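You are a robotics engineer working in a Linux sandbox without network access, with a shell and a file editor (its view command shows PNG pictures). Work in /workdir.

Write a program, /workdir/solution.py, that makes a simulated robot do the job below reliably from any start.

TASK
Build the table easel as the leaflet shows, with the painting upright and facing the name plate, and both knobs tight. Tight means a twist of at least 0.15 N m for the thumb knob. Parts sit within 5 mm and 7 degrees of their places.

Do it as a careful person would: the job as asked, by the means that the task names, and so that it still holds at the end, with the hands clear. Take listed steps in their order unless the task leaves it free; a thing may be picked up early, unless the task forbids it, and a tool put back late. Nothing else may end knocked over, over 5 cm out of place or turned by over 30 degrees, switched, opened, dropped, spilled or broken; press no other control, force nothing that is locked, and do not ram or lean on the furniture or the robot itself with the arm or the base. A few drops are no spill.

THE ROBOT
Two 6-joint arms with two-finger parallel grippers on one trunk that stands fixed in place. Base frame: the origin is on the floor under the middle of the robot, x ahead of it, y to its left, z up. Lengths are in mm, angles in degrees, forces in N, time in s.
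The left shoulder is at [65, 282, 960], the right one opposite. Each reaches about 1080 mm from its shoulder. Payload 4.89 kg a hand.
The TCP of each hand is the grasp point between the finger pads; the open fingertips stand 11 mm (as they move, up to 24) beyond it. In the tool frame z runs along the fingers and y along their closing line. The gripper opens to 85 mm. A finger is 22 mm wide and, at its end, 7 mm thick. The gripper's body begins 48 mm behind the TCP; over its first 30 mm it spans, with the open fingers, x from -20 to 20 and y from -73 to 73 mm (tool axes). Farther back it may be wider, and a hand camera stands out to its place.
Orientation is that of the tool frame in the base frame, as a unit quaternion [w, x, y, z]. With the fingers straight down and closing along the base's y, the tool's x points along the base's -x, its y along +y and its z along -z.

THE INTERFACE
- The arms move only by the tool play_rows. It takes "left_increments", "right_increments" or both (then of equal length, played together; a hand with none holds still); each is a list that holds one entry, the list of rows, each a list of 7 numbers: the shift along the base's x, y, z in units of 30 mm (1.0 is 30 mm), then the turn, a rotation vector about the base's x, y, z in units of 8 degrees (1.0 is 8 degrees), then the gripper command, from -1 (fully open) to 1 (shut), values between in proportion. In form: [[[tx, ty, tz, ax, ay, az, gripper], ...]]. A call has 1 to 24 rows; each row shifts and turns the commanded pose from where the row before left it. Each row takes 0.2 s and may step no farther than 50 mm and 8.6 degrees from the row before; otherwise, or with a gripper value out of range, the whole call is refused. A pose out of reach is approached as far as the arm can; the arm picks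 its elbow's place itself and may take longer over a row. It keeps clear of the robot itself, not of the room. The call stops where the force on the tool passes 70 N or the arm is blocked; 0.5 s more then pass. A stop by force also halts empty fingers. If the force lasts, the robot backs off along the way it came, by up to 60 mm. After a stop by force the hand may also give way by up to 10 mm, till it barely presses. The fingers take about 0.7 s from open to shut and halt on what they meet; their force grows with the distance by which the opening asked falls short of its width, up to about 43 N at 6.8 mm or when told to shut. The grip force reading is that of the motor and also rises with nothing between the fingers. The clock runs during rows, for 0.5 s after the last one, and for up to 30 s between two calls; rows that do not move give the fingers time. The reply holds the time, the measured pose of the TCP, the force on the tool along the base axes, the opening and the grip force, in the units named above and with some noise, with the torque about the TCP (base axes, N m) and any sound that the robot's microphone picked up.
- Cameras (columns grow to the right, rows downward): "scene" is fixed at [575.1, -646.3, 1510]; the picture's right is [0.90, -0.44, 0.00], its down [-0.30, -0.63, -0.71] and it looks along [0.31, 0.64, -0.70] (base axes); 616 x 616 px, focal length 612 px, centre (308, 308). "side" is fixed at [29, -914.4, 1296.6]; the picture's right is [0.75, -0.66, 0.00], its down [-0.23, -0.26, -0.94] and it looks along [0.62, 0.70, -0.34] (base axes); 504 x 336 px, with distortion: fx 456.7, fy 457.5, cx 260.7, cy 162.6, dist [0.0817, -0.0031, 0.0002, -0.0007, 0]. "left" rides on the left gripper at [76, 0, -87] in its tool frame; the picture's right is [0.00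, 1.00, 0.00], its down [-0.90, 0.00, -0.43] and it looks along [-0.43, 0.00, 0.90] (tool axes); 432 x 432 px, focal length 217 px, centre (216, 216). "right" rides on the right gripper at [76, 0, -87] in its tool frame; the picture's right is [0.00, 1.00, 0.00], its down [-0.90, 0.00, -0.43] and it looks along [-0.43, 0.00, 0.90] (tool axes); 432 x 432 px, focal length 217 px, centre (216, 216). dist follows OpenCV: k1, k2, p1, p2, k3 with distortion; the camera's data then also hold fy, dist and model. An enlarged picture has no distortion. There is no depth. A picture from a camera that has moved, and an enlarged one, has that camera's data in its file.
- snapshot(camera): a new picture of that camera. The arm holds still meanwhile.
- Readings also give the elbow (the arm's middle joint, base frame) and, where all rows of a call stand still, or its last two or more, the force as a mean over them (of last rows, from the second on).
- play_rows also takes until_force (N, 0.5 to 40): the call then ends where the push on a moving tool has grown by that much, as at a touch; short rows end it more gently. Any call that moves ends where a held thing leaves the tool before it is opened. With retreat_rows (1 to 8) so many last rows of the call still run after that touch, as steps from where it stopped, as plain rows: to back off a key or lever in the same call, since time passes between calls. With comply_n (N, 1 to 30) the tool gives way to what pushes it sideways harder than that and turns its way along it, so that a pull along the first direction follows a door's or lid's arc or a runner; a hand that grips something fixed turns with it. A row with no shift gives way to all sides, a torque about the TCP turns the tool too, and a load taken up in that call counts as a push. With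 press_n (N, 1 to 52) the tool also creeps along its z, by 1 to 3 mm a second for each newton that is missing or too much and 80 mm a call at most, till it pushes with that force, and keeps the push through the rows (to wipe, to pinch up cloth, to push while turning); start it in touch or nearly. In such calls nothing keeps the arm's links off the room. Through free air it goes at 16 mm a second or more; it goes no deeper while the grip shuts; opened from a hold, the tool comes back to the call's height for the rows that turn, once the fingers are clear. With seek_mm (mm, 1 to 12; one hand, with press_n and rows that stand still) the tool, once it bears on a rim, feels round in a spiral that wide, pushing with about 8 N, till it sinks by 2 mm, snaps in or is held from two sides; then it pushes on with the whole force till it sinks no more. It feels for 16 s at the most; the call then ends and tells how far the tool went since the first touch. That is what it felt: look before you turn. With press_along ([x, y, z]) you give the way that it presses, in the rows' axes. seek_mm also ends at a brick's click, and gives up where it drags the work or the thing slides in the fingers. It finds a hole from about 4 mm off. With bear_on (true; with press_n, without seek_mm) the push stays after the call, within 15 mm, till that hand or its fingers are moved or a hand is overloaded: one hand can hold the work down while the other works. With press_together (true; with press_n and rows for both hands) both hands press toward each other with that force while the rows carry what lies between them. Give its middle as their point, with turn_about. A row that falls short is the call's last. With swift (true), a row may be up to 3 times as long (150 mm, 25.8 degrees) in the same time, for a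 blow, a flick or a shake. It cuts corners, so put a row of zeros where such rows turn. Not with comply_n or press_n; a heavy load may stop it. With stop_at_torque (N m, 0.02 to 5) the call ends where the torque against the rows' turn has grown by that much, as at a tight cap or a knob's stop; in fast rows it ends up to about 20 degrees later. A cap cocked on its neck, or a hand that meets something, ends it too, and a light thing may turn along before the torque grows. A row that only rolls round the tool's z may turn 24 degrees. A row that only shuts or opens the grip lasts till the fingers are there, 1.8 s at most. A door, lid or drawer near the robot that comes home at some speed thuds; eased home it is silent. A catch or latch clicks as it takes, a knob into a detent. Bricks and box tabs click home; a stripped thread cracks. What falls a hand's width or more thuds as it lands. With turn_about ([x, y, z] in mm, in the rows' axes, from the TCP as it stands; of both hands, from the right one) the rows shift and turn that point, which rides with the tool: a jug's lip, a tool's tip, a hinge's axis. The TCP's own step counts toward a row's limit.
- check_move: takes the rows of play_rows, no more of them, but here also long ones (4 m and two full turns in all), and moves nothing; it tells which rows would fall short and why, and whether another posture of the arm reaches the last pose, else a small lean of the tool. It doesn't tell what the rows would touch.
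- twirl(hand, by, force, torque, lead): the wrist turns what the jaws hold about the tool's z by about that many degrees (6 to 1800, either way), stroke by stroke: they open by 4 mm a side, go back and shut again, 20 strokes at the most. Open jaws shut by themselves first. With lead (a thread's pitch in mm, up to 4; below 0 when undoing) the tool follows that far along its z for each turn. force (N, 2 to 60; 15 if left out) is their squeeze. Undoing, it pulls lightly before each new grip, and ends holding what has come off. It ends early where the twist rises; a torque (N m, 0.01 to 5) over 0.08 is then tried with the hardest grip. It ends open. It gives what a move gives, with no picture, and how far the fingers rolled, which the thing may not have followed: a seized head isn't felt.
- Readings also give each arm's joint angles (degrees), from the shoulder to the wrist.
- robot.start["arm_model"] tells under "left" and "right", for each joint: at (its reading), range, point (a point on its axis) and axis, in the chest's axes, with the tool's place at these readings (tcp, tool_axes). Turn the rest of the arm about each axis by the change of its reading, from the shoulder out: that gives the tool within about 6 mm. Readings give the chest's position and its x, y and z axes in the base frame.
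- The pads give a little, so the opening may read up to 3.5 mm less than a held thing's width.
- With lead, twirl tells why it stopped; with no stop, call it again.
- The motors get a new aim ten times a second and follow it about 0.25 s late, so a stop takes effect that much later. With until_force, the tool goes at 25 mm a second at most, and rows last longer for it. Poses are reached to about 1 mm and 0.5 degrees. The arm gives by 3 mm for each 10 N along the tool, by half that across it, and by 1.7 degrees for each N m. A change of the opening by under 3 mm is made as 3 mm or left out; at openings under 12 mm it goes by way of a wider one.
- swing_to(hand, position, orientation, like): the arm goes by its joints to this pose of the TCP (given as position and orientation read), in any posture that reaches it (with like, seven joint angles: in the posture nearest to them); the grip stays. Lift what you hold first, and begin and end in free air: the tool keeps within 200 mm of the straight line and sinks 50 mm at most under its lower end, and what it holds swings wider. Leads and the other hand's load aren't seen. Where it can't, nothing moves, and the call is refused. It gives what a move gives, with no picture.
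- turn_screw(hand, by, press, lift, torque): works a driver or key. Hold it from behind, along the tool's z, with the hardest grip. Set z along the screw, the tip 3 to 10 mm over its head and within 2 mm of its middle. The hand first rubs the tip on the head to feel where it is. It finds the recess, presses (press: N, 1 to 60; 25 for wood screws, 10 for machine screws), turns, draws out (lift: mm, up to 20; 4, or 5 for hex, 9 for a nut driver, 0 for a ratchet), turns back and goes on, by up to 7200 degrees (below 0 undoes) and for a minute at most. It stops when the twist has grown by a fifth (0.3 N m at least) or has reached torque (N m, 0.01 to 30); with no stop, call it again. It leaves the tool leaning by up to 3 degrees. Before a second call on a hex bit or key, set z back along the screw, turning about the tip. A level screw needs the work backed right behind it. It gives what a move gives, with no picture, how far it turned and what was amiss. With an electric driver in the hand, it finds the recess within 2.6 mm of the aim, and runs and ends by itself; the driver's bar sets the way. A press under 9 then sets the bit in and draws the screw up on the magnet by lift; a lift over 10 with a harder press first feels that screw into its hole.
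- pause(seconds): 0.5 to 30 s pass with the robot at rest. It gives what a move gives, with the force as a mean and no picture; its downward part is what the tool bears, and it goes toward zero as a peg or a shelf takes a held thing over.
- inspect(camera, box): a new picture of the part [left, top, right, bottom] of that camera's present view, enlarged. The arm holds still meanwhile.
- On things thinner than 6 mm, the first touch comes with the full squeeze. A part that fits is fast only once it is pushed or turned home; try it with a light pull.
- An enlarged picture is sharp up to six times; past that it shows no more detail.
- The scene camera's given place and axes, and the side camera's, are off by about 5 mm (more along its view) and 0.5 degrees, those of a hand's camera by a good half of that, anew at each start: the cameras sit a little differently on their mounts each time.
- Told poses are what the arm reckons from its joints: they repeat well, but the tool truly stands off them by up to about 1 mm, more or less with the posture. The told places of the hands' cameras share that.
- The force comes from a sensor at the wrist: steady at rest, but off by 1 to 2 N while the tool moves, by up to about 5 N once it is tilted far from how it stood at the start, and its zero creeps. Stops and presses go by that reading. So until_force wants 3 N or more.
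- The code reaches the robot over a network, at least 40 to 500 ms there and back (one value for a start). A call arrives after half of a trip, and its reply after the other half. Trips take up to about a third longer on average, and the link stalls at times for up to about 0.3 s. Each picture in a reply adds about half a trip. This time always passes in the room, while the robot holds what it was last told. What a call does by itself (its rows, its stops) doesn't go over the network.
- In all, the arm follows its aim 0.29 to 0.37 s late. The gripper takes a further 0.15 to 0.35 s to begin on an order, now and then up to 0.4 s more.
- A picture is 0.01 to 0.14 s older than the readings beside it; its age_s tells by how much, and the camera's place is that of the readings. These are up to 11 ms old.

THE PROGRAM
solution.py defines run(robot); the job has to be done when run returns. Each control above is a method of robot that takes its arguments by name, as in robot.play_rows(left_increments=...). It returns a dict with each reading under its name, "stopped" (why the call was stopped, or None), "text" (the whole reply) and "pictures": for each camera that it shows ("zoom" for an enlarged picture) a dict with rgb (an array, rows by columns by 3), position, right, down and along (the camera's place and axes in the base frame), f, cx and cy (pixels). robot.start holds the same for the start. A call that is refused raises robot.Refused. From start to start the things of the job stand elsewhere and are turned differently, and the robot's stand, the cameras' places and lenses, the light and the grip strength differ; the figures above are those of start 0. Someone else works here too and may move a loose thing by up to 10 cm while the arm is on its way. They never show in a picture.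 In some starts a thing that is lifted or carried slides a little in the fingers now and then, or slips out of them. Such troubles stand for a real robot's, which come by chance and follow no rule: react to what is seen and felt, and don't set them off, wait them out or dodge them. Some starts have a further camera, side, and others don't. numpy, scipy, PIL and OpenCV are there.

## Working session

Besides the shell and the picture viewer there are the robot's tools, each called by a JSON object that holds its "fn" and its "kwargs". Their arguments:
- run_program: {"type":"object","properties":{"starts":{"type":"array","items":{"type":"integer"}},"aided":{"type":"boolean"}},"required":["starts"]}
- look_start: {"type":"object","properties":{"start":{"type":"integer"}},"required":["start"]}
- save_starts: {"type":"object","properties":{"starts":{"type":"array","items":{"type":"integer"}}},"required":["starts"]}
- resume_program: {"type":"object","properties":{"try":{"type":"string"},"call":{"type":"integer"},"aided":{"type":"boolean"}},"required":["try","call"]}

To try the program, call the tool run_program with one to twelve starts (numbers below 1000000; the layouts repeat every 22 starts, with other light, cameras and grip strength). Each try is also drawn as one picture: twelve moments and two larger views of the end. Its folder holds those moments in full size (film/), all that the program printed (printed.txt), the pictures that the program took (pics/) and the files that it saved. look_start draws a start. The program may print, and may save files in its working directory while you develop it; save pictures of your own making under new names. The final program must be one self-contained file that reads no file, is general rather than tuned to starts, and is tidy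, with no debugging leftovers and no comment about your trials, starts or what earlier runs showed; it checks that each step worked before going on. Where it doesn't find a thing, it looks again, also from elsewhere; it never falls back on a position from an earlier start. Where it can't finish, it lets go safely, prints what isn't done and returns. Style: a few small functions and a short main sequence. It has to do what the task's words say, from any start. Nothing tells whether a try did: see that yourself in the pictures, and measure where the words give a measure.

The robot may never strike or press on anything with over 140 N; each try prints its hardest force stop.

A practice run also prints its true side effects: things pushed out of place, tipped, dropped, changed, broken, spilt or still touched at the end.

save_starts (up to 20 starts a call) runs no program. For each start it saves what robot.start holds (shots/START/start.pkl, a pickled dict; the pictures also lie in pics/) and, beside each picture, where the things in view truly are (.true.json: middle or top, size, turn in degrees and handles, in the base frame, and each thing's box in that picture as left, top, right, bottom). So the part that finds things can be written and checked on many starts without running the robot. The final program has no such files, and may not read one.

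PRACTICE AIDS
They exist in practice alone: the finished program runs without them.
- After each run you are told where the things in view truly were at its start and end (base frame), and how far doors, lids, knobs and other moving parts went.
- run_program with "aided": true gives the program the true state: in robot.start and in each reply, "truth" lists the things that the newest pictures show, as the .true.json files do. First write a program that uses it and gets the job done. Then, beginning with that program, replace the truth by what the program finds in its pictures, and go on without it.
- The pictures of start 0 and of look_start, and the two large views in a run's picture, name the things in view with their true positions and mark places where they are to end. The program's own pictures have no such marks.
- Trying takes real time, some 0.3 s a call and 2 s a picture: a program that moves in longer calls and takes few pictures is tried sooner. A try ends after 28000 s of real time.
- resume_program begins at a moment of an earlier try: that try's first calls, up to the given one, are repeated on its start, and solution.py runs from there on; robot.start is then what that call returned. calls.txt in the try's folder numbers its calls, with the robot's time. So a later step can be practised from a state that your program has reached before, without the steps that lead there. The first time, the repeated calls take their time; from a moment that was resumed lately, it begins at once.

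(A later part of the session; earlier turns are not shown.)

```bash
cd /workdir/dev; cat d_plan.py
```

```text
# ---------------------------------------------------------------- planning

SOCKET = 6.0                             # the sockets' floor above the table
# The leaflet's steps in order: each part's seat in the base's frame.
SEATS = {
    'post 1': (SPAN, POST_LINE, SOCKET), 'post 2': (-SPAN, POST_LINE, SOCKET),
    'collar 1': (SPAN, POST_LINE, 30), 'collar 2': (-SPAN, POST_LINE, 30),
    'ledge': (0, POST_LINE, 50),
    'painting': (0, POST_LINE, 56),
    'bar': (0, POST_LINE, 137),
    'rail': (0, POST_LINE, SOCKET + SHOULDER),
    'knob 1': (SPAN, POST_LINE, SOCKET + SHOULDER + 12), 'knob 2': (-SPAN, POST_LINE, SOCKET + SHOULDER + 12),
    'crest': (0, POST_LINE, SOCKET + SHOULDER + 3),
    'plate': (0, SLOT_LINE, 20),
}
# Heights above the table at which a part's underside is clear of everything that it goes onto.
ENTRY = {'post': 30, 'painting': 68, 'crest': SOCKET + SHOULDER + 12, 'plate': 30}
ENTRY.update(dict.fromkeys(('collar', 'ledge', 'bar', 'rail', 'knob'), SOCKET + 186))
# Turns about z under which a part looks the same.
ALIKE = {'post': (0, 90, 180, 270), 'collar': (0, 90, 180, 270), 'knob': range(0, 360, 30),
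         'ledge': (0, 180), 'bar': (0, 180), 'rail': (0, 180), 'crest': (0, 180)}
FLAT = ('collar', 'knob', 'ledge', 'bar', 'rail')
LIFT = 30.0


class Grip:
    """Where the tool stands in a part's frame, the width that it holds, and how awkward that is."""

    def __init__(self, point, yaw, lean, width, depth=None, floor=2.5, cost=0.0):
        s, c = abs(np.sin(np.radians(lean))), np.cos(np.radians(lean))
        if depth is None:                # as deep as the floor allows
            depth = (point[2] - floor - 11 * s) / c
        self.T = tool(point, yaw, lean) @ shift(z=depth - fingertip(width))
        self.lean, self.width, self.open = lean, width, min(width + 18, 85)
        self.cost = cost + abs(lean) / 10


def bar_grips(width, height):
    return [Grip((x, 0, height / 2), yaw, lean, width, cost=abs(x) / 20)
            for x in (0, -20, 20, -45, 45) for yaw in (0, 180) for lean in (0, 15, 30, -15, -30)]


def hole_grips(kind, y, hole):
    """Grips for dragging: a corner of one finger in a square hole, the other finger outside."""
    half, grips = SIZE[kind] / 2, []
    for end, lean in product((1, -1), (25, 35, 42)):
        s, c = np.sin(np.radians(lean)), np.cos(np.radians(lean))
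        for out, wall in ((end * X, half[0] - SPAN), (Y, half[1] - y), (-Y, half[1] + y)):
            width = wall - hole / 2
            for ahead in (np.cross(out, Z), np.cross(Z, out)):
                corner = ((end * SPAN, y, 2 * half[2] + 1.2 - hole * s * c) + out * (wall - width / 2)
                          + ahead * hole * (s * s - 0.5))
                yaw = np.degrees(np.arctan2(ahead[1], ahead[0]))
                grips.append(Grip(corner + 11 * (c * ahead + s * Z), yaw, lean, width, 0, cost=40 / width))
                grips[-1].open = width + 8
    return grips


GRIPS = {
    'post': [Grip((0, 0, SHOULDER - 18), yaw, lean, 14, 14) for yaw in ALIKE['post'] for lean in (0, 15, 30, 40)],
    'collar': [Grip((0, 0, 12), yaw, lean, 28) for yaw in ALIKE['collar'] for lean in (0, 20, 35, 42, -35, -42)],
    'knob': [Grip((0, 0, 11), yaw, lean, 26, floor=4 - abs(lean) / 25) for yaw in ALIKE['knob'] for lean in (0, 20, 38, -35)],
    'ledge': bar_grips(42, 18), 'bar': bar_grips(28, 16), 'rail': bar_grips(26, 12),
    'painting': [Grip((x, 0, 77), yaw, lean, 6, 13, cost=abs(x) / 20)
                 for x in (0, -30, 30) for yaw in (0, 180) for lean in (0, 15, 30)],
    'crest': [Grip((0, 0, 42), yaw, lean, 12, 12) for yaw in (0, 180) for lean in (0, 15, 30, 40)]
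    + [Grip((0, 0, 36), yaw, lean, 50, 10, cost=6) for yaw in (90, 270) for lean in (0, 25)],
    'plate': [Grip((0, 0, 25), 90, lean, 70, floor=13) for lean in (15, 22, 30, 40)]
    + [Grip((0, 0, 25), 270, -36, 70, floor=13)],
}
DRAGS = {'base': hole_grips('base', POST_LINE, 15), 'ledge': hole_grips('ledge', 0, 15.4),
         'bar': hole_grips('bar', 0, 15.4)}


# Points at which a fallen part may be pinched.
PINCHES = {kind: [(x, 0, SIZE[kind][2] / 2) for x in (0, -35, 35, -65, 65)] for kind in ('ledge', 'bar', 'rail')}
PINCHES |= {'post': [(0, 0, z) for z in (155, 140, 120, 90, 55, 20)], 'collar': [(0, 0, 10)], 'knob': [(0, 0, 11)],
            'crest': [(0, 0, 36)], 'plate': [(0, 0, 20)], 'painting': list(product((0, -54, 54), [0], (79, 45, 11)))}
# Turns that lay a part on the table in ways that it keeps, the most useful first, or on an edge to sink flat from.
RESTS = dict.fromkeys(FLAT, (0 * X, 90 * Y, -90 * Y, 90 * X, -90 * X, 180 * X, 50 * X, -50 * X))
RESTS |= {'post': RESTS['bar'][1:5], 'crest': (90 * X, -90 * X), 'plate': (0 * X, -90 * X, 90 * X, 180 * X),
          'painting': RESTS['bar'][:3]}
PAD = np.array([(x, 0, -z) for x, z in product(range(-10, 11, 2), range(1, 28, 2)) if abs(x) < z + 8])


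@cache
def pinches(kind):
    """Tool poses in a part's frame, from all round it, each with the width that it holds."""
    poses, middle = [], Z * SIZE[kind][2] / 2
    for axis, frame in enumerate((turn(90 * Z), np.eye(4), turn(90 * X))):
        width = SIZE[kind][axis]
        for point, yaw, lean in product(PINCHES[kind] if width < 76 else [], (0, 180), range(0, 360, 15)):
            centre = np.where(np.arange(3) == axis, middle, point)
            poses.append((shift(*centre) @ frame @ tool((0, 0, 0), yaw, lean) @ shift(z=11 - fingertip(width)), width))
    return poses


def free_grips(kind, places):
    """Grips that suit a part in each of these places (pose, solids), as deep as what bears it allows."""
    body, margin = Solids([Part(kind, np.eye(4))]), min(2.2, SIZE[kind].min() / 5)
    for T, width in pinches(kind):
        upward = [pose[2, :3] @ T[:3, 2] for pose, _ in places]
        if max(upward) > (0.05 if kind == 'painting' else -0.4):
            continue
        for pose, solids in places * 2:
            room = solids.clearance(placed(pose @ T, np.r_[gripper(width), gripper(width + 8)]))
            T = inv(pose) @ over(pose @ T, max(0, margin - room))
        pads = [carry(T, PAD + (0, side * (width / 2 - 1.5), fingertip(width))) for side in (1, -1)]
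        cover = 4 * min((body.distance(pad) < 0).sum() for pad in pads)
        balls = np.vstack([placed(inv(pose) @ over(pose @ T, up), gripper(width + 4))
                           for (pose, _), up in product(places, (0, 12, 24))])
        if cover > 15 and (body.distance(balls[:, :3]) > balls[:, 3] + 1).all():
            cost = 300 / cover + norm(T[:3, 3] - Z * SIZE[kind][2] / 2) / 25 + sum(12 * (1 + u) ** 2 for u in upward)
            grip = Grip((0, 0, 0), 0, 0, width, 0, cost=cost + 10)
            grip.T = T
            yield grip


def strain(hand, poses, solids, opening):
    """How awkward these tool poses are for the arm; infinite if out of reach or in collision."""
    angles = [joints(hand.side, T) for T in poses]
    if any(q is None for q in angles):
        return np.inf
    room = min(hand.room(T, solids, opening) for T in poses)
    elbow, roll = np.degrees(min(q[2] for q in angles)), np.degrees(max(abs(q[5]) for q in angles))
    return np.inf if room < 2 else max(0, 35 - elbow) / 5 + (roll / 110) ** 3 + max(0, 6 - room)


def plan_carry(cell, part, goal, rise, before, after, seating=True):
    """The best (cost, hand, grip, goal) to lift a part from among 'before' and lower it among 'after'.

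    Without 'before', only the setting down is planned.
    """
    plain = not before or (upright(part.T) and upright(goal))
    best, grips = (np.inf, None, None, None), GRIPS[part.kind] if plain else []
    if not (seating and (plain or part.kind in FLAT)):
        grips = [*grips, *free_grips(part.kind, [(part.T, before), (goal, after)])]
    for grip, hand in product(grips, cell.hands):
        if grip.cost >= best[0] or (seating and part.kind == 'knob' and grip.lean):
            continue
        cost = grip.cost
        if before:
            cost += strain(hand, [over(part.T @ grip.T, z) for z in (0, LIFT)], before, grip.open)
        for yaw in ALIKE.get(part.kind, (0,)) if seating and before else (0,):
            if cost < best[0]:
                end = goal @ turn(yaw * Z)
                poses = [shift(z=z) @ end @ grip.T for z in np.linspace(0, rise, int(rise / 35) + 2)]
                total = cost + strain(hand, poses, after, min(grip.width + 8, 85))
                best = min(best, (total, hand, grip, end), key=lambda option: option[0])
    return best


def plan_seating(cell, name, site, away=(), source=None):
    """plan_carry for a step, with the easel built up to it on this site and some parts away."""
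    part, done = cell.parts[name], list(SEATS)[:list(SEATS).index(name)]
    built = [Part('base', site)] + [Part(cell.parts[n].kind, site @ shift(*SEATS[n])) for n in done]
    solids = Solids(built + cell.others(part, *away, *(cell.parts[n] for n in done + ['base'])))
    rise = ENTRY[part.kind] - SEATS[name][2] + 22
    source = source or (None if part in away else part)
    return plan_carry(cell, source or part, site @ shift(*SEATS[name]), rise, source and solids, solids)


def plan_drag(cell, part, goal, away=()):
    """The best (cost, hand, grip) to drag a part to the goal by one of its holes."""
    path, solids = [part.T] + line(part.T, goal, 30, 10), cell.solids(but=[part, *away])
    path += [shift(z=15) @ part.T, shift(z=15) @ goal]
    options = [(grip.cost + strain(hand, [T @ grip.T for T in path], solids, grip.open), hand, grip)
               for grip, hand in product(DRAGS[part.kind], cell.hands)]
    return min([(np.inf, None, None)] + options, key=lambda option: option[0])


def sweep(part, goal):
    """The room that a part takes on its way to the goal."""
    return Solids([Part(part.kind, T) for T in [part.T] + line(part.T, goal, 20, 8)])


def reach(point):
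    """How far a point lies from the nearer shoulder."""
    return np.hypot(point[0] - 60, abs(point[1]) - 420)


def on_table(cell, points, margin):
    return ((points[..., :2] > cell.table[0] + margin) & (points[..., :2] < cell.table[1] - margin)).all()


def choose_site(cell):
    """Where both arms can work on the base, and the parts that have to make way for it."""
    base, options = cell.parts['base'], []
    others = cell.others(base)
    outlines = [part.points() for part in others]
    spots = [shift(x, y, TABLE) @ turn((heading(base.T) + yaw) * Z)
             for x, y, yaw in product(range(660, 841, 20), range(-160, 161, 20), range(-90, 91, 15))]
    for site in [base.T] + spots:
        posts = carry(site, [SEATS['post 1'], SEATS['post 2']])
        left, right = (norm(posts[:, :2] - (60, y), axis=1) for y in (420, -420))
        stretch = max(left.mean(), right.mean(), np.minimum(left, right).max())
        if stretch > 870 or not on_table(cell, Part('base', site).points(), 8):
            continue
        swept = sweep(base, site)
        tower = Solids([Part('rail', site @ shift(y=POST_LINE))])
        away = [part for part, outline in zip(others, outlines) if swept.distance(outline).min() < 10
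                or (part.kind in FLAT and tower.distance(part.at()[None])[0] < 70)]
        if all(part.kind in FLAT for part in away):
            d, r = gap(base.T, site)
            cost = 10 * len(away) + norm(d) / 50 + norm(r) / 30 + max(0, max(stretch, right.max()) - 830) / 8
            options.append((cost, site, away))
    best, tried = (np.inf, None, None), 0
    for cost, site, away in sorted(options, key=lambda option: option[0]):
        if site is not base.T:
            cost += plan_drag(cell, base, site, away)[0]
        for name in ('plate', 'knob 1', 'knob 2', 'painting', 'crest', *list(SEATS)[:5], 'bar', 'rail'):
            if cost < best[0]:
                step = plan_seating(cell, name, site, away)[0]
                if np.isinf(step) and cell.parts[name].kind in FLAT:
                    step = 10 + plan_seating(cell, name, site, [*away, cell.parts[name]])[0]
                cost += step * 0.5
        best = min(best, (cost, site, away), key=lambda option: option[0])
        tried += np.isfinite(best[0])
        if tried >= 12:
            break
    if best[1] is None:
        raise Trouble('there is no place for the base within reach of both arms')
    return best[1:]


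def resting(kind, way):
    """A part turned this way and laid on the table's plane, with its middle over the origin."""
    part = Part(kind, turn(way))
    return shift(*-part.middle()[:2], TABLE - part.points()[:, 2].min()) @ part.T


def sunk_flat(part):
    """A part as it comes to lie after it is let go."""
    flat = shift(*part.middle()[:2], TABLE) @ turn(heading(part.T) * Z)
    return Part(part.kind, flat) if 0.2 < part.T[2, 2] < 0.9 else part


def free_spots(cell, part, lane, rest):
    """A part at places on the table, nearest first, that are free and off the lane."""
    taken, here = cell.solids(but=[part]), part.middle()
    pitch, margin, yaws = (25, 24, range(0, 360, 30)) if upright(rest) else (60, 45, range(0, 360, 45))
    if part.kind == 'knob' and upright(rest) and upright(part.T):
        yaws = (heading(part.T),)
    spots = [(np.hypot(x - here[0], y - here[1]) + abs((yaw - heading(part.T) + 180) % 360 - 180) / 2, x, y, yaw)
             for x, y, yaw in product(range(600, 976, pitch), range(-650, 651, pitch), yaws)]
    for _, x, y, yaw in sorted(spots):
        spot = Part(part.kind, shift(x, y) @ turn(yaw * Z) @ rest)
        if reach((x, y)) < 940 and on_table(cell, spot.points(), margin):
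            if min(taken.distance(spot.points()).min(), lane.distance(spot.points()).min()) > margin:
                yield spot


def can_turn(cell, part, rest, solids):
    """Whether a hand can take the part so as to lay it down in this way."""
    grips = free_grips(part.kind, [(part.T, solids), (rest, Solids([]))])
    return any(strain(hand, [part.T @ grip.T], solids, grip.open) < np.inf for grip in grips for hand in cell.hands)


def plan_relocation(cell, name, site, lane):
    """The (spot, hand, grip) that brings a part nearest to being seated; no hand means a drag, no spot a slide."""
    part, solids = cell.parts[name], cell.solids(but=[cell.parts[name]])
    outlines = np.vstack([other.points() for other in cell.others(part)])
    rests = [resting(part.kind, way) for way in RESTS[part.kind]]
    rests = [rest for rest in rests if (upright(rest) and upright(part.T)) or can_turn(cell, part, rest, solids)]
    wishes = (lambda spot: upright(spot.T) and plan_seating(cell, name, site, source=spot)[0] < 9,
              lambda spot: plan_seating(cell, name, site, source=spot)[1],
              lambda spot: not upright(spot.T) and can_turn(cell, spot, resting(part.kind, 0 * X), solids),
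              lambda spot: norm(spot.middle() - part.middle()) > 50 and norm(spot.middle()[:2] - (60, 0)) < 800)
    for wish, rest in product(wishes, rests):
        for spot in islice((spot for spot in free_spots(cell, part, lane, rest) if wish(sunk_flat(spot))), 150):
            _, hand, grip, _ = plan_carry(cell, part, spot.T, LIFT, solids, solids, seating=False)
            if hand or (part.kind in DRAGS and upright(part.T) and upright(spot.T)
                        and sweep(part, spot.T).distance(outlines).min() > 8 and plan_drag(cell, part, spot.T)[1]):
                return spot.T, hand, grip
    return None, None, None


def presses(part):
    """Tool poses in a lying part's frame that set the fingertips on its top, each with its opening."""
    size, up = SIZE[part.kind], abs(part.T[2, :3]).argmax()
    along = np.where(np.arange(3) == up, 0, size).argmax()
    z, y = np.eye(3)[up] * np.sign(part.T[2, up]), np.eye(3)[along]
    face, opening = shift(*Z * size[2] / 2 + z * size[up] / 2), 80 if size[along] > 100 else 0
    face[:3, :3] = np.c_[np.cross(y, z), y, z]
    spots = ((0, 0), (5, 0), (-5, 0), (0, size[along] / 9), (0, -size[along] / 9))
    for spot, lean, yaw in product(spots, (0, 25, -25, 40), (0, 180, 90, 270)):
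        if yaw % 180 == 0 or opening == 0 or part.kind == 'painting':
            spread = opening if yaw % 180 == 0 else 0.7 * opening
            yield face @ tool((*spot, abs(lean) / 8), yaw, lean) @ shift(z=-fingertip(spread)), spread


def slide_left(cell, part, solids):
    """How far a part has yet to slide to be gripped: into the open, or if it is too wide over the table's edge."""
    points = part.points()
    if part.kind == 'painting' and points[:, 2].max() < TABLE + 9:
        askew = np.degrees(np.arccos(np.clip(-part.T[0, 2], -1, 1)))
        return max(0, abs(part.at(z=90)[0] - Solids.front + 32) - 4) + max(0, askew - 6)
    points[:, 2] = TABLE + 8
    inside = np.minimum(points[:, :2] - cell.table[0], cell.table[1] - points[:, :2]).min()
    return max(0, 24 - solids.distance(points).min()) + max(0, 10 - inside) + max(0, reach(part.middle()) - 860)


def slide_path(cell, part, solids):
    """Poses by which a part slides round the solids till no way is left; none if it is hemmed in."""
    room, middle = min(5, solids.distance(part.points()).min() - 0.5), part.middle()
    length = part.T[:3, SIZE[part.kind].argmax()]
    steps = 8 * turn(np.degrees(np.arctan2(length[1], length[0])) * Z)[:3, :2]
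    turned = cache(lambda k: turn(6 * k * Z, middle) @ part.T)
    top = part.T[:3, abs(part.T[2, :3]).argmax()]
    downhill = steps.T @ top / top[2]
    queue, seen = [(0, (0, 0, 0), 0, [part.T])], {(0, 0, 0)}
    while queue and len(seen) < 150000:
        rating, node, cost, path = heappop(queue)
        if rating == cost > 0:
            return path
        for step in product((-1, 0, 1), repeat=3):
            if (near := tuple(np.add(node, step))) not in seen:
                seen.add(near)
                moved = Part(part.kind, shift(*steps @ near[:2]) @ turned(near[2]))
                if on_table(cell, here := moved.middle(), 8) and solids.distance(moved.points()).min() > room:
                    cramped = max(0, 100 - solids.distance(here[None] + 130 * Z)[0]) + max(0, reach(here) - 880)
                    total = cost + 3 * norm(step) + cramped / 5 + 15 * max(0, downhill @ step[:2] - 2)
                    heappush(queue, (total + 1.5 * slide_left(cell, moved, solids), near, total, path + [moved.T]))
    return []


def plan_slide(cell, part, path):
    """The (poses, hand, tool pose in the part's frame, opening) that slide a part farthest along a path."""
    solids = cell.solids(but=[part])
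    options = [(list(takewhile(lambda T: hand.room(T @ press, solids, opening) > 3, path)), hand, press, opening)
               for (press, opening), hand in product(presses(part), cell.hands)]
    best = max(options, key=lambda option: len(option[0]))
    if len(best[0]) < 2:
        raise Trouble(f'the {part.kind} is out of reach')
    return best


def plan_shove(cell, part):
    """The (hand, tool pose, push) by which shut fingers send a leaning part onto the bare table; None if none do."""
    solids, everything, points, options = cell.solids(but=[part]), cell.solids(), part.points(), []
    flat, room = points * (1, 1, 0) + (TABLE + 3) * Z, min(0, solids.distance(points).min()) - 1.5
    for yaw in range(0, 360, 10):
        way, across = turn(yaw * Z)[:3, :2].T
        free = takewhile(lambda d: solids.distance(points + d * way).min() > room
                         and on_table(cell, part.middle() + d * way, 25), range(0, 260, 10))
        length = next((d for d in free if solids.distance(flat + d * way).min() > 3), None)
        if length is not None:
            behind = points[(points - part.middle()) @ way < 0]
            back = behind[np.argsort(abs((behind - part.middle()) @ across))[:4]]
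            square = abs(way @ part.T[:3, :3]).max() / norm(part.T[:2, :3], axis=0)[abs(way @ part.T[:3, :3]).argmax()]
            options.append((length + 600 * (1 - square), yaw, length + 25, way, back.mean(0)))
    for _, yaw, length, way, back in sorted(options):
        for height, lean, twirl, hand in product(np.arange(TABLE + 3, back[2] - 1, 3), (0, 20, -20), (90, 270, 0, 180), cell.hands):
            start = tool((*(back - 20 * way)[:2], height + abs(lean) / 8), yaw + twirl, lean) @ shift(z=-fingertip(0))
            if hand.room(start, everything, 0) > 2 and all(
                    hand.room(shift(*d * way) @ start, solids, 0) > 2 for d in range(length, 0, -10)):
                return hand, start, length * way
    return None
```

```bash
cd /workdir/dev; cat b_vision.py e_find.py e_lost.py
```

```text
# ---------------------------------------------------------------- fitting parts to pictures

class View:
    """A picture, its camera's pose, and the balls of the robot that may hide things in it."""

    def __init__(self, picture, eye, balls):
        self.rgb, self.eye, self.balls = picture['rgb'], eye, balls
        self.f, self.centre = picture['f'], np.array([picture['cx'], picture['cy']]) - 0.5

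    @cached_property
    def image(self):
        return 16 * np.sqrt(self.rgb.astype(np.float32) + 8)

    def project(self, points):
        p = carry(inv(self.eye), points)
        return self.centre + self.f * p[..., :2] / np.maximum(p[..., 2:], 1)

    def sample(self, pixels):
        u, v = np.clip(pixels, -9, 9999).astype(np.float32).reshape(len(pixels), -1, 2).transpose(2, 0, 1)
        values = cv2.remap(self.image, u, v, cv2.INTER_LINEAR, borderMode=cv2.BORDER_REPLICATE)
        return values.reshape(*pixels.shape[:-1], 3)

    def shows(self, points, border=5):
        """Which points lie in the picture and not behind the robot."""
        pixels = self.project(points)
        inside = ((pixels > border) & (pixels < np.array(self.rgb.shape[1::-1]) - border)).all(1)
        rays, balls = points[inside] - self.eye[:3, 3], self.balls[:, :3] - self.eye[:3, 3]
        along = np.clip(rays @ balls.T, 0, (rays ** 2).sum(1, keepdims=True)) / norm(rays, axis=1, keepdims=True)
        miss = (balls ** 2).sum(1) - 2 * along * (rays @ balls.T) / norm(rays, axis=1, keepdims=True) + along ** 2
        inside[inside] = (miss > (self.balls[:, 3] + 1) ** 2).all(1)
        return inside


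def visible_edges(part, view, others):
    """Points, some 2 pixels apart, and directions of those edges of a part that the view shows."""
    samples, eye = EDGES[part.kind], view.eye[:3, 3]
    sight = carry(inv(part.T), eye) - samples[:, :3]
    one, two = ((samples[:, k:k + 3] * sight).sum(1) / norm(sight, axis=1) for k in (6, 9))
    samples = samples[(one * two < 0) | ((np.minimum(one, two) > 0.2) & (samples[:, 12] == 0))]
    points, directions = carry(part.T, samples[:, :3]), samples[:, 3:6] @ part.T[:3, :3].T
    run = np.cumsum(np.minimum(norm(view.project(points + directions) - view.project(points), axis=1), 2))
    seen = np.diff(run // 2, prepend=0) > 0
    seen[seen] = view.shows(points[seen])
    seen[seen] = ~Solids([part, *others]).hide(eye, points[seen])
    return points[seen], directions[seen]


def edge_profiles(part, views, others, reach, most=800):
    """For visible edge points: pixels moved per unit twist, and the contrast across the edge."""
    gains, profiles = [np.zeros((0, 6))], [np.zeros((0, 2 * reach + 1))]
    edges = [visible_edges(part, view, others) for view in views]
    every = sum(len(points) for points, _ in edges) // most + 1
    for view, (points, directions) in zip(views, edges):
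        points, directions = points[::every], directions[::every]
        if not len(points):
            continue
        pixels = view.project(points)
        along = view.project(points + directions) - pixels
        along /= norm(along, axis=1, keepdims=True) + 1e-9
        across = along[:, ::-1] * (1, -1)
        gain = np.stack([((view.project(points + 0.01 * e) - pixels) * across).sum(1) for e in (X, Y, Z)], 1) * 100
        grid = (pixels[:, None, None] + np.arange(-reach - 3, reach + 4)[:, None, None] * across[:, None, None]
                + np.arange(-2, 3)[:, None] * along[:, None, None])
        contrast = norm(gaussian_filter1d(view.sample(grid).mean(2), 1.0, axis=1, order=1), axis=2)[:, 3:-3]
        gains.append(np.c_[gain, np.cross(points, gain)])
        profiles.append(contrast)
    return np.vstack(gains), np.vstack(profiles)


def edge_offsets(profiles, width):
    """Where the nearest clear edge lies in each profile (pixels), and how much it is trusted."""
    reach, rows = profiles.shape[1] // 2, np.arange(len(profiles))
    middle = profiles[:, 1:-1]
    peaks = middle * (middle >= profiles[:, :-2]) * (middle > profiles[:, 2:])
    best = (peaks * np.exp(-0.5 * (np.arange(1 - reach, reach) / width) ** 2)).argmax(1)
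    a, b, c = (profiles[rows, best + k] for k in range(3))
    offsets = best + 1 - reach + np.clip(0.5 * (c - a) / (2 * b - a - c + 1e-6), -0.5, 0.5)
    clear = peaks[rows, best] ** 2 / (peaks[rows, best] ** 2 + 3.0 ** 2)
    return offsets, clear / (1 + (offsets / (0.6 * width)) ** 2) ** 2


def say(gains):
    """Each edge point's share in telling the freedoms apart: a few end points may outweigh a long side."""
    share = (gains @ inv(gains.T @ gains + 30 * np.eye(gains.shape[1])) * gains).sum(1)
    share = np.minimum(share, 15 * share.mean()) + 0.25 * share.mean()
    return share / share.sum()


def best_steps(part, views, others, freedoms):
    """Distinct moves within the freedoms, best first, that lay the most edge points on contrast."""
    gains = edge_profiles(part, views, others, 1)[0] @ freedoms.T
    if len(gains) < 8:
        return
    reach = int(min(150, np.abs(gains).sum(1).max())) + 4
    chosen = np.searchsorted(np.cumsum(say(gains)), np.arange(0.5, 250) / 250)
    gains, profiles = gains[chosen], edge_profiles(part, views, others, reach)[1][chosen]
    spans, pitch = np.percentile(np.abs(gains), 90, axis=0), 1.5
    while np.prod(2 * (spans // pitch) + 1) > 12000:
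        pitch *= 1.1
    slack = int(pitch * 0.5)
    support = maximum_filter1d(profiles / (profiles + 6.0), 2 * slack + 1, axis=1)
    support = gaussian_filter1d(support, 0.5 + slack / 2, axis=1)
    axes = [np.arange(-n, n + 1) / max(n, 1) for n in spans // pitch]
    grid = np.stack(np.meshgrid(*axes), -1).reshape(-1, len(axes))
    columns = np.clip(np.rint(grid @ gains.T).astype(int) + reach, 0, 2 * reach)
    score = support[np.arange(len(gains)), columns].mean(1) * (1 - 0.02 * (grid ** 2).sum(1))
    while score.max() > 0:
        best = score.argmax()
        yield grid[best]
        score[np.percentile(np.abs(columns - columns[best]), 85, axis=1) < 1.5 * pitch + 2] = 0


def match(part, views, others, freedoms=None):
    """The share of a part's visible edges that the views show where they should be."""
    gains, profiles = edge_profiles(part, views, others, 9)
    if len(gains) < 8:
        return 0.0
    offsets, trust = edge_offsets(profiles, 1.5)
    return np.average((trust > 0.12) / (1 + (offsets / 1.3) ** 6), weights=None if freedoms is None else say(gains @ freedoms.T))


def fit(part, views, others, freedoms, tries=4, noise=2.0):
    """Moves a part onto its edges in the views, and gives its match there.

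    freedoms are twists, each as large as its doubt; noise is the doubt of an edge point in pixels.
    """
    freedoms, best = np.array(freedoms), (0.0, 0.0, part.T)
    for moved in islice(best_steps(part, views, others, freedoms), tries):
        guess = Part(part.kind, flow(moved @ freedoms) @ part.T)
        moved = moved + 0.3 * next(best_steps(guess, views, others, 0.3 * freedoms), 0)
        for width in (4.0, 3.0, 2.0, 2.0, 1.5):
            guess.T = flow(moved @ freedoms) @ part.T
            gains, profiles = edge_profiles(guess, views, others, 9)
            offsets, trust = edge_offsets(profiles, width)
            gains = gains @ freedoms.T
            weighted = gains.T * trust / noise ** 2
            moved += np.linalg.solve(weighted @ gains + np.eye(len(moved)), weighted @ offsets - moved)
        guess.T = flow(moved @ freedoms) @ part.T
        quality = match(guess, views, others, freedoms)
        best = max(best, (quality - 0.003 * moved @ moved, quality, guess.T), key=lambda option: option[0])
        if quality > 0.97:
            break
    _, quality, part.T = best
    return quality


def lying(part, mm=8.0, degrees=5.0, tilt=0.3, height=0.3):
    """Freedoms of a part that rests on something level: the doubts of place, turn, tilt and height."""
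    foot = part.at()
    return [twist(mm * X), twist(mm * Y), twist(axis=degrees * Z, about=part.middle()), twist(height * Z),
            twist(axis=tilt * X, about=foot), twist(axis=tilt * Y, about=foot)]


def true_lens(picture, mount):
    """Where a hand's camera truly sits in the tool frame, from how it sees the open fingers."""
    view, fingers = View(picture, mount, np.zeros((0, 4))), Part('fingers', np.eye(4))
    fit(fingers, [view], [], [twist(mm) for mm in (7 * X, 5 * Y, 9 * Z)])
    freedoms = [twist(2 * e) for e in (X, Y, Z)] + [twist(axis=0.25 * e, about=mount[:3, 3]) for e in (X, Y, Z)]
    quality = fit(fingers, [view], [], freedoms, noise=0.5)
    return inv(fingers.T) @ mount if quality > 0.7 else None


# ---------------------------------------------------------------- finding the parts

PITCH = 2.5
GRID = np.stack(np.meshgrid(np.arange(530, 1180, PITCH), np.arange(-700, 700, PITCH), indexing='ij'), -1)
# Colours against the table's wood, as logarithms: red over green, blue over green, green.
COLOURS = {'base': (0.06, 0.12, -0.31), 'ledge': (-0.81, 0.34, 0.22), 'bar': (0.24, -0.14, 0.1),
           'rail': (0.02, 0.17, -0.19), 'collar': (-0.05, -0.39, 0.37), 'knob': (0.6, 0.17, -0.39),
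           'post block': (0.04, -0.02, 0.25), 'panel block': (0.02, 0.0, 0.3)}
HUES, SPREAD = np.float32([[1, 0, 0], [-1, -1, 1], [0, 1, 0]]), np.float32((0.08, 0.08, 0.25))
# Where parts stand in their blocks.
RACKS = {'post block': {'post 1': (55, 0, 6), 'post 2': (-55, 0, 6), 'crest': (0, 0, 17)},
         'panel block': {'painting': (0, 35, 6), 'plate': (0, -35, 8)}}


class Overhead:
    """The table as seen from straight above, put together from several views."""

    def __init__(self, views):
        self.views, self.weights, self.tints = views, [], []
        coarse = np.dstack([GRID[::4, ::4], np.full(GRID[::4, ::4].shape[:2], TABLE + 15)])
        for view in views:
            shown = view.shows(coarse.reshape(-1, 3)).reshape(coarse.shape[:2]).astype(np.uint8)
            weight = cv2.erode(shown, None) * (400 / norm(coarse - view.eye[:3, 3], axis=2)) ** 4
            self.weights.append(cv2.resize(weight.astype(np.float32), GRID.shape[1::-1])[..., None])
            wood = (shown > 0) & (abs(coarse[..., :2] - (800, 0.7 * view.eye[1, 3])) < (160, 250)).all(2)
            self.tints.append(np.median(view.sample(view.project(coarse[wood])), axis=0))

    def photo(self, height):
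        """The colours, in the terms of COLOURS, of what lies at this height."""
        points = np.dstack([GRID, np.full(GRID.shape[:2], TABLE + height)])
        logs = sum(2 * np.log(view.sample(view.project(points)) / tint) * weight
                   for view, weight, tint in zip(self.views, self.weights, self.tints)) / (sum(self.weights) + 1e-4)
        return logs @ HUES


def mean_at(image, offsets):
    """For each cell of the grid, the image's mean at these offsets (mm) from it."""
    steps, (rows, columns) = np.rint(offsets[:, :2] / PITCH).astype(int) + 100, image.shape
    padded = np.pad(image, 100)
    return sum(padded[i:i + rows, j:j + columns] for i, j in steps) / len(steps)


def peaks(score, yaws, count):
    """Poses on the table with the highest scores, well apart; score maps a turn to a grid of them."""
    scores = np.array([score(turn(yaw * Z)) for yaw in yaws])
    best = scores.max(0)
    for _ in range(count):
        i, j = np.unravel_index(best.argmax(), best.shape)
        yield best[i, j], shift(*GRID[i, j], TABLE) @ turn(yaws[scores[:, i, j].argmax()] * Z)
        best[norm(GRID - GRID[i, j], axis=2) < 15] = 0


def candidates(overhead, kind):
    """Poses at which a part's colour fills the outline of its top and ends there."""
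    lx, ly, lz = SIZE[kind]
    photo, colour = overhead.photo(lz), np.float32(COLOURS[kind])
    spread = SPREAD + 0.3 * abs(colour) * (1, 1, 0)
    likeness = cv2.GaussianBlur(np.exp(-0.5 * (((photo - colour) / spread) ** 2).sum(2)), None, 0.7)
    along = np.linspace(0.2, 0.8, 3)[:, None] if lx < 50 else np.linspace(0.06, 0.94, 12)[:, None]
    inner, outer = ([a + along * (b - a) for a, b in zip(ring, np.roll(ring, -1, 0))]
                    for ring in (oblong(lx + d, ly + d, 0) for d in (-10 if kind == 'knob' else -7, 7)))

    def score(R):
        steps = [mean_at(likeness, carry(R, a)) - mean_at(likeness, carry(R, b)) for a, b in zip(inner, outer)]
        return np.prod(np.maximum(steps, 0.03), axis=0) ** 0.25

    return peaks(score, {'knob': (0,), 'collar': range(0, 90, 10)}.get(kind, range(0, 180, 3)), 18 if kind in RACKS else 4)


def find_leaflet(overhead):
    """The standing leaflet, known by the white of its foot."""
    photo = overhead.photo(0)
    white = ((photo[..., 1] > 0.15) & (photo[..., 2] > 0.15)).astype(np.float32)
    foot = np.array([(-90, y, 0) for y in np.linspace(-200, 200, 21)])
    before = np.r_[foot - 16 * X, [(-85, y, 0) for y in (-240, -225, 225, 240)]]
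    score, T = next(peaks(lambda R: mean_at(white, carry(R, foot + 96 * X)) - mean_at(white, carry(R, before + 96 * X)),
                          range(-30, 31, 3), 1))
    return Part('leaflet', T @ shift(x=96)) if score > 0.4 else None


def table_extent(overhead, parts):
    """The table's two corners (x, y): from the parts outward, as far as wood is seen."""
    bare = (overhead.photo(0)[..., 1] > 0.1) | (sum(overhead.weights)[..., 0] < 1e-3)
    points = np.vstack([part.points() for part in parts if part.kind != 'leaflet'])
    xs, ys, low, high = GRID[:, 0, 0], GRID[0, :, 1], points.min(0), points.max(0)
    rows, columns = xs[bare[:, abs(ys) < 400].mean(1) > 0.7], ys[bare[abs(xs - 800) < 150].mean(0) > 0.7]
    return np.array([(rows[rows < low[0]].max(initial=xs[0]), columns[columns < low[1]].max(initial=ys[0])),
                     (max(high[0], 1000), columns[columns > high[1]].min(initial=ys[-1]))])


def kind_of(name):
    return name.rstrip(' 12')


def best_group(overhead, name, riders, strays, others, last):
    """The likeliest part of this name with the riders that stand on it, or nothing; strays may have left it."""
    kind, views, taken, best = kind_of(name), overhead.views, Solids(others), (0, {})
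    guesses = list(candidates(overhead, kind)) + ([(0.3, last.T)] if last and name not in SEATS else [])
    for (score, T), yaw in product(guesses, (0, 180) if name not in SEATS else (0,)):
        part = Part(kind, T @ turn(yaw * Z))
        if score < 0.12 or taken.distance(part.points()).min() < -5 or taken.distance(part.middle()[None])[0] < 3:
            continue
        group = {n: Part(kind_of(n), part.T @ shift(*at)) for n, at in riders.items()}
        quality = fit(part, views, others + list(group.values()), lying(part, 5, 4 if SIZE[kind][0] > 50 else 15, 1, 1), 1)
        group = {name: part} | {n: Part(kind_of(n), part.T @ shift(*at)) for n, at in riders.items()}
        shown = [match(group[n], views, others + [p for p in group.values() if p is not group[n]]) for n in riders]
        merit = (quality + np.average(shown or [quality], weights=[0.2 if n in strays else 1 for n in riders] or None)) / 2
        if merit > 0.6:
            unmoved = last is not None and norm(part.at() - last.at()) < 12
            best = max(best, (merit + score / 2 + 0.3 * unmoved, group), key=lambda option: option[0])
    return best[1]


def identify(cell, overhead, strays=()):
    """Finds all parts anew, the strays last, and gives the names of the others that it misses."""
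    leaflet, missing = find_leaflet(overhead), []
    found = {'leaflet': leaflet} if leaflet else {}
    names = ('base', 'ledge', 'bar', 'rail', *RACKS, 'collar 1', 'collar 2', 'knob 1', 'knob 2')
    for name in sorted(names, key=strays.__contains__):
        if name not in cell.seated:
            riders = {n: at for n, at in RACKS.get(name, SEATS if name == 'base' else {}).items()
                      if (n in cell.seated) == (name == 'base')}
            twins = [part for n, part in cell.parts.items() if n != name and part.kind == kind_of(name) and n not in strays]
            group = best_group(overhead, name, riders, strays, [*found.values(), *twins], cell.parts.get(name))
            missing += [] if group or name in strays else [name]
            found.update(group)
    cell.parts.update(found)
    return missing


# ---------------------------------------------------------------- finding a part that has fallen

VOXEL, FIELD, LEVELS, WAYS = 3, 252, 48, 8   # the searched space: mm a cell, mm to either side, heights, edge directions


def ground_edges(view, ground, others):
    """How clear an edge of each direction is in the view, laid onto the table's plane; known edges left out."""
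    pixels, known = view.project(ground), np.zeros(view.rgb.shape[:2], np.uint8)
    for part in others:
        known[tuple(np.rint(view.project(visible_edges(part, view, others)[0])).astype(int).T[::-1])] = 1
    known = cv2.remap(cv2.dilate(known, None, iterations=2), pixels.astype(np.float32), None, cv2.INTER_NEAREST)
    dx, dy = np.gradient(cv2.GaussianBlur(view.sample(pixels), None, 0.8), axis=(0, 1))
    xx, xy, yy = (cv2.GaussianBlur((a * b).sum(2), None, 1.0) for a, b in ((dx, dx), (dx, dy), (dy, dy)))
    angles = np.arange(WAYS) * 2 * np.pi / WAYS
    across = np.maximum([(yy - xx) * np.cos(a) - 2 * xy * np.sin(a) - 0.6 * (xx + yy) for a in angles], 0)
    return (255 * across / (across + 8 * np.median(xx + yy) + 4) * (1 - known)).astype(np.uint8)


def strange_edges(views, centre, others):
    """Edges round a point that stand off the table and belong to no known part: [direction, height, x, y]."""
    steps, volume = np.arange(-FIELD, FIELD) + 0.5, []
    ground = centre + np.dstack([*np.meshgrid(steps, steps, indexing='ij'), np.zeros((2 * FIELD, 2 * FIELD))])
    maps = np.array([ground_edges(view, ground, others) for view in views])
    maps -= maps.min(0)
    for z in np.arange(LEVELS) * VOXEL:
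        planes = []
        for view, edges in zip(views, maps):
            x, y, height = view.eye[:3, 3] - centre
            warp = np.c_[(1 - z / height) * np.eye(2), z / height * (np.array([y, x]) + FIELD)]
            planes.append([cv2.dilate(cv2.warpAffine(e, warp, e.shape), None)[1::VOXEL, 1::VOXEL] for e in edges])
        volume.append(np.sort(planes, axis=0)[(len(views) - 1) // 2])
    return maximum_filter(np.stack(volume, 1), (1, 3, 3, 3))


def attitude_steps(kind):
    """A turn that lays the part's length along x, and fine enough steps of roll, pitch and yaw (degrees)."""
    length = SIZE[kind].max()
    steps = (30, 10, 3) if length > 150 else (22.5, 15, 6) if length > 100 else (22.5, 22.5, 15)
    return turn((90 if kind == 'post' else 0) * Y), steps


def rough_poses(kind, volume, centre):
    """Poses that lay a part's upper edges on the strange edges: the best level ones, and distinct leaning ones."""
    level, (roll, pitch, yaw) = attitude_steps(kind)
    samples, found = EDGES[kind][::max(4, len(EDGES[kind]) // 220)], []
    windows = sliding_window_view(np.pad(volume, ((0, 0), (0, 44), (0, 0), (0, 0))), (13, 86, 86), (1, 2, 3))
    steepest = 40 if yaw < 5 else 90
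    for r, p in product(np.arange(0, 360, roll), np.arange(-steepest, steepest + 1, pitch)):
        T = turn(p * Y) @ turn(r * X) @ level @ shift(z=-SIZE[kind][2] / 2)
        T = shift(z=-carry(T, samples[:, :3])[:, 2].min()) @ T
        points, ways = carry(T, samples[:, :3]), samples[:, 3:6] @ T[:3, :3].T
        low, high = np.sort([samples[:, k:k + 3] @ T[2, :3] for k in (6, 9)], axis=0)
        upper = (high > 0.2) & ((low < 0.1) | (samples[:, 12] == 0)) & (abs(ways[:, 2]) < 0.8 * norm(ways, axis=1))
        upper &= ~Solids([Part(kind, T)]).hide(2000 * Z, points)
        for angle in np.arange(0, 360, yaw):
            R = turn(angle * Z)
            x, y, z = np.rint(carry(R, points[upper]) / VOXEL).astype(int).T
            way = np.rint((np.arctan2(ways[upper, 1], ways[upper, 0]) + np.radians(angle)) * WAYS / np.pi).astype(int) % WAYS
            score = windows[way, z, x + 41, y + 41, ::2].sum(0, dtype=np.uint16)
            k, i, j = np.unravel_index(score.argmax(), score.shape)
            place = centre + VOXEL * np.array([i - 42.5, j - 42.5, 2 * k])
            found.append((int(score[k, i, j]) - 70 * len(x), shift(*place) @ R @ T))
    found.sort(key=lambda option: -option[0])
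    level, leaning = {}, []
    for _, T in found:
        if abs(T[2, :3]).max() > 0.9999:
            level.setdefault(tuple(np.rint(T[2, :3])), T)
        elif len(leaning) < 10:
            box = carry(T, OUTLINE[kind][::5])
            leaning += [T] * all(Solids([Part(kind, old)]).distance(box).max() > 5 for old in leaning)
    return [*level.values(), *leaning]


def borne(part, others):
    """Whether a part's middle lies over the places where it touches the table or other parts."""
    own, theirs = (np.vstack([carry(p.T, EDGES[p.kind][::3, :3]) for p in group]) for group in ([part], others))
    own = own[np.minimum(Solids(others).distance(own), own[:, 2] - TABLE) < 3]
    touching = np.r_[own, theirs[Solids([part]).distance(theirs) < 3]]
    return ((touching - part.middle()) @ circle(1, 0).T).max(0, initial=-9).min() > -5


def stands_out(part, views):
    """Whether the views show another colour on a part than on the table round it."""
    core = (part.points() + part.middle()) / 2
    ring = np.r_[part.middle()[:2], TABLE] + np.vstack([circle(r, 0) for r in (50, 90, 130)])
    inner, outer = (np.median([view.sample(view.project(points)) for view in views], axis=1) for points in (core, ring))
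    return norm(np.median(2 * np.log(inner / outer), axis=0) @ HUES / SPREAD) > 0.7


def settle(part, views, others, scale):
    """Fits a part in all six freedoms, and gives the number of its visible edge points and how credible it is."""
    level, steps = attitude_steps(part.kind)
    along = (part.T @ inv(level))[:3, 0]
    side = np.cross(Z + 0.01 * X, along) / norm(np.cross(Z + 0.01 * X, along))
    turns = [twist(axis=0.7 * scale * step * axis, about=part.middle())
             for step, axis in zip(steps, (along, side, np.cross(along, side)))]
    fit(part, views, others, [twist(5 * scale * e) for e in (X, Y, Z)] + turns, 2)
    core = part.middle() + np.outer((-0.3, 0, 0.3), SIZE[part.kind].max() * along)
    solids = Solids(other for other in others if other.kind != 'post' or part.kind == 'post')
    if solids.distance(core).min() < -1 or part.points()[:, 2].min() < TABLE - 3.5:
        return 0, 0.0
    doubt = 0.08 * (not borne(part, others)) + 0.15 * (not stands_out(part, views))
    return sum(len(visible_edges(part, view, others)[0]) for view in views), match(part, views, others) - doubt


def blank_out(volume, centre, points):
    """Clears the strange edges round these points, at all heights."""
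    for i, j in np.rint((points - centre)[:, :2] / VOXEL + FIELD / VOXEL).astype(int).clip(3):
        volume[:, :, i - 3:i + 4, j - 3:j + 4] = 0


def aligned(view, part, others):
    """The view shifted by the little that its camera's place is off, as judged by a part that it shows."""
    guess, view = copy(part), copy(view)
    fit(guess, [view], others, [twist(1.5 * view.eye[:3, k]) for k in (0, 1)], 1)
    view.eye = part.T @ inv(guess.T) @ view.eye
    return view


def painted(part, views, others):
    """How well the views show the painting's flowers, sun and soil where its pose has them; 0 from behind."""
    paint = np.array([(-42, -3, 54), (-9, -3, 42), (36, -3, 62), (0, -3, 12), (40, -3, 12)])
    points, contrasts = carry(part.T, np.r_[paint, paint * (-1, 1, -1) + 90 * Z]), []
    for view in views:
        eye = view.eye[:3, 3]
        if (part.middle() - eye) @ part.T[:3, 1] > 0.15 * norm(part.middle() - eye):
            seen = (view.shows(points) & ~Solids(others).hide(eye, points)).reshape(2, -1).all(0)
            blue = np.log(view.sample(view.project(points))[:, 2]).reshape(2, -1)
            contrasts += list((blue[1] - blue[0])[seen])
    return np.median(contrasts) - 0.15 if contrasts else 0.0


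def best_flip(part, views, others, expected):
    """Of the half turns of a part the one that the views bear out; in doubt the nearest to what is expected."""
    options = []
    for axis in (0 * X, 180 * X, 180 * Y, 180 * Z):
        flip = Part(part.kind, part.T @ turn(axis, Z * SIZE[part.kind][2] / 2))
        count, quality = settle(flip, views, others, 0.5)
        bonus = 0.012 * (flip.T * expected)[:3, :3].sum() + (painted(flip, views, others) if part.kind == 'painting' else 0)
        options.append((count * (quality - 0.28 + bonus), quality, flip))
    return max(options, key=lambda option: option[0])[1:]


def merit(part, views, others, scale):
    count, quality = settle(part, views, others, scale)
    return count * (quality - 0.45) if count > 100 else -1e9


def find_fallen(last, guesses, views, centre, others, slack):
    """Yields a part in the poses near a point that the views bear out, or nearly so with some slack."""
    volume, least = strange_edges(views, centre, others), (0.72 if SIZE[last.kind].max() > 100 else 0.62) - slack
    for _ in range(2):
        parts = [Part(last.kind, T) for T in guesses + rough_poses(last.kind, volume, centre)]
        parts.sort(key=lambda part: -merit(part, views, others, 1.0))
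        options = [(part, [aligned(view, part, others) for view in views]) for part in parts[:5]]
        part, trued = max(options, key=lambda option: merit(*option, others, 0.5))
        quality, part = best_flip(part, trued, others, last.T)
        if quality > least and sum(match(part, [view], others) > 0.6 - slack for view in trued) > 1:
            yield bedded(part, others)
        blank_out(volume, centre, np.vstack([part.points() for part in parts]))
        guesses = []


def bedded(part, others):
    """The part laid level and onto what bears it, as far as that lies within the doubt of a fit."""
    kind, middle = part.kind, Z * SIZE[part.kind][2] / 2
    if kind in ('collar', 'rail') and part.T[2, 2] < 0:
        part.T = part.T @ turn(180 * X, middle)
    if kind == 'knob' and abs(part.T[2, 2]) < 0.99:
        part.T = part.T @ turn(-np.degrees(np.arctan2(*part.T[2, :2])) * Z)
    axis = abs(part.T[2, :3]).argmax()
    level = Part(kind, turn(np.degrees(np.cross(part.T[:3, axis], Z)) / part.T[2, axis], part.middle()) @ part.T)
    if norm(level.points() - part.points(), axis=1).max() < 2.2:
        part = level
    tops = [other.points()[:, 2].max() for other in others if Solids([other]).distance(part.points()).min() < 4]
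    drop = min(part.points()[:, 2].min() - np.array([TABLE, *tops]), key=abs)
    return Part(kind, shift(z=-drop * (abs(drop) < 2.5)) @ part.T)
```

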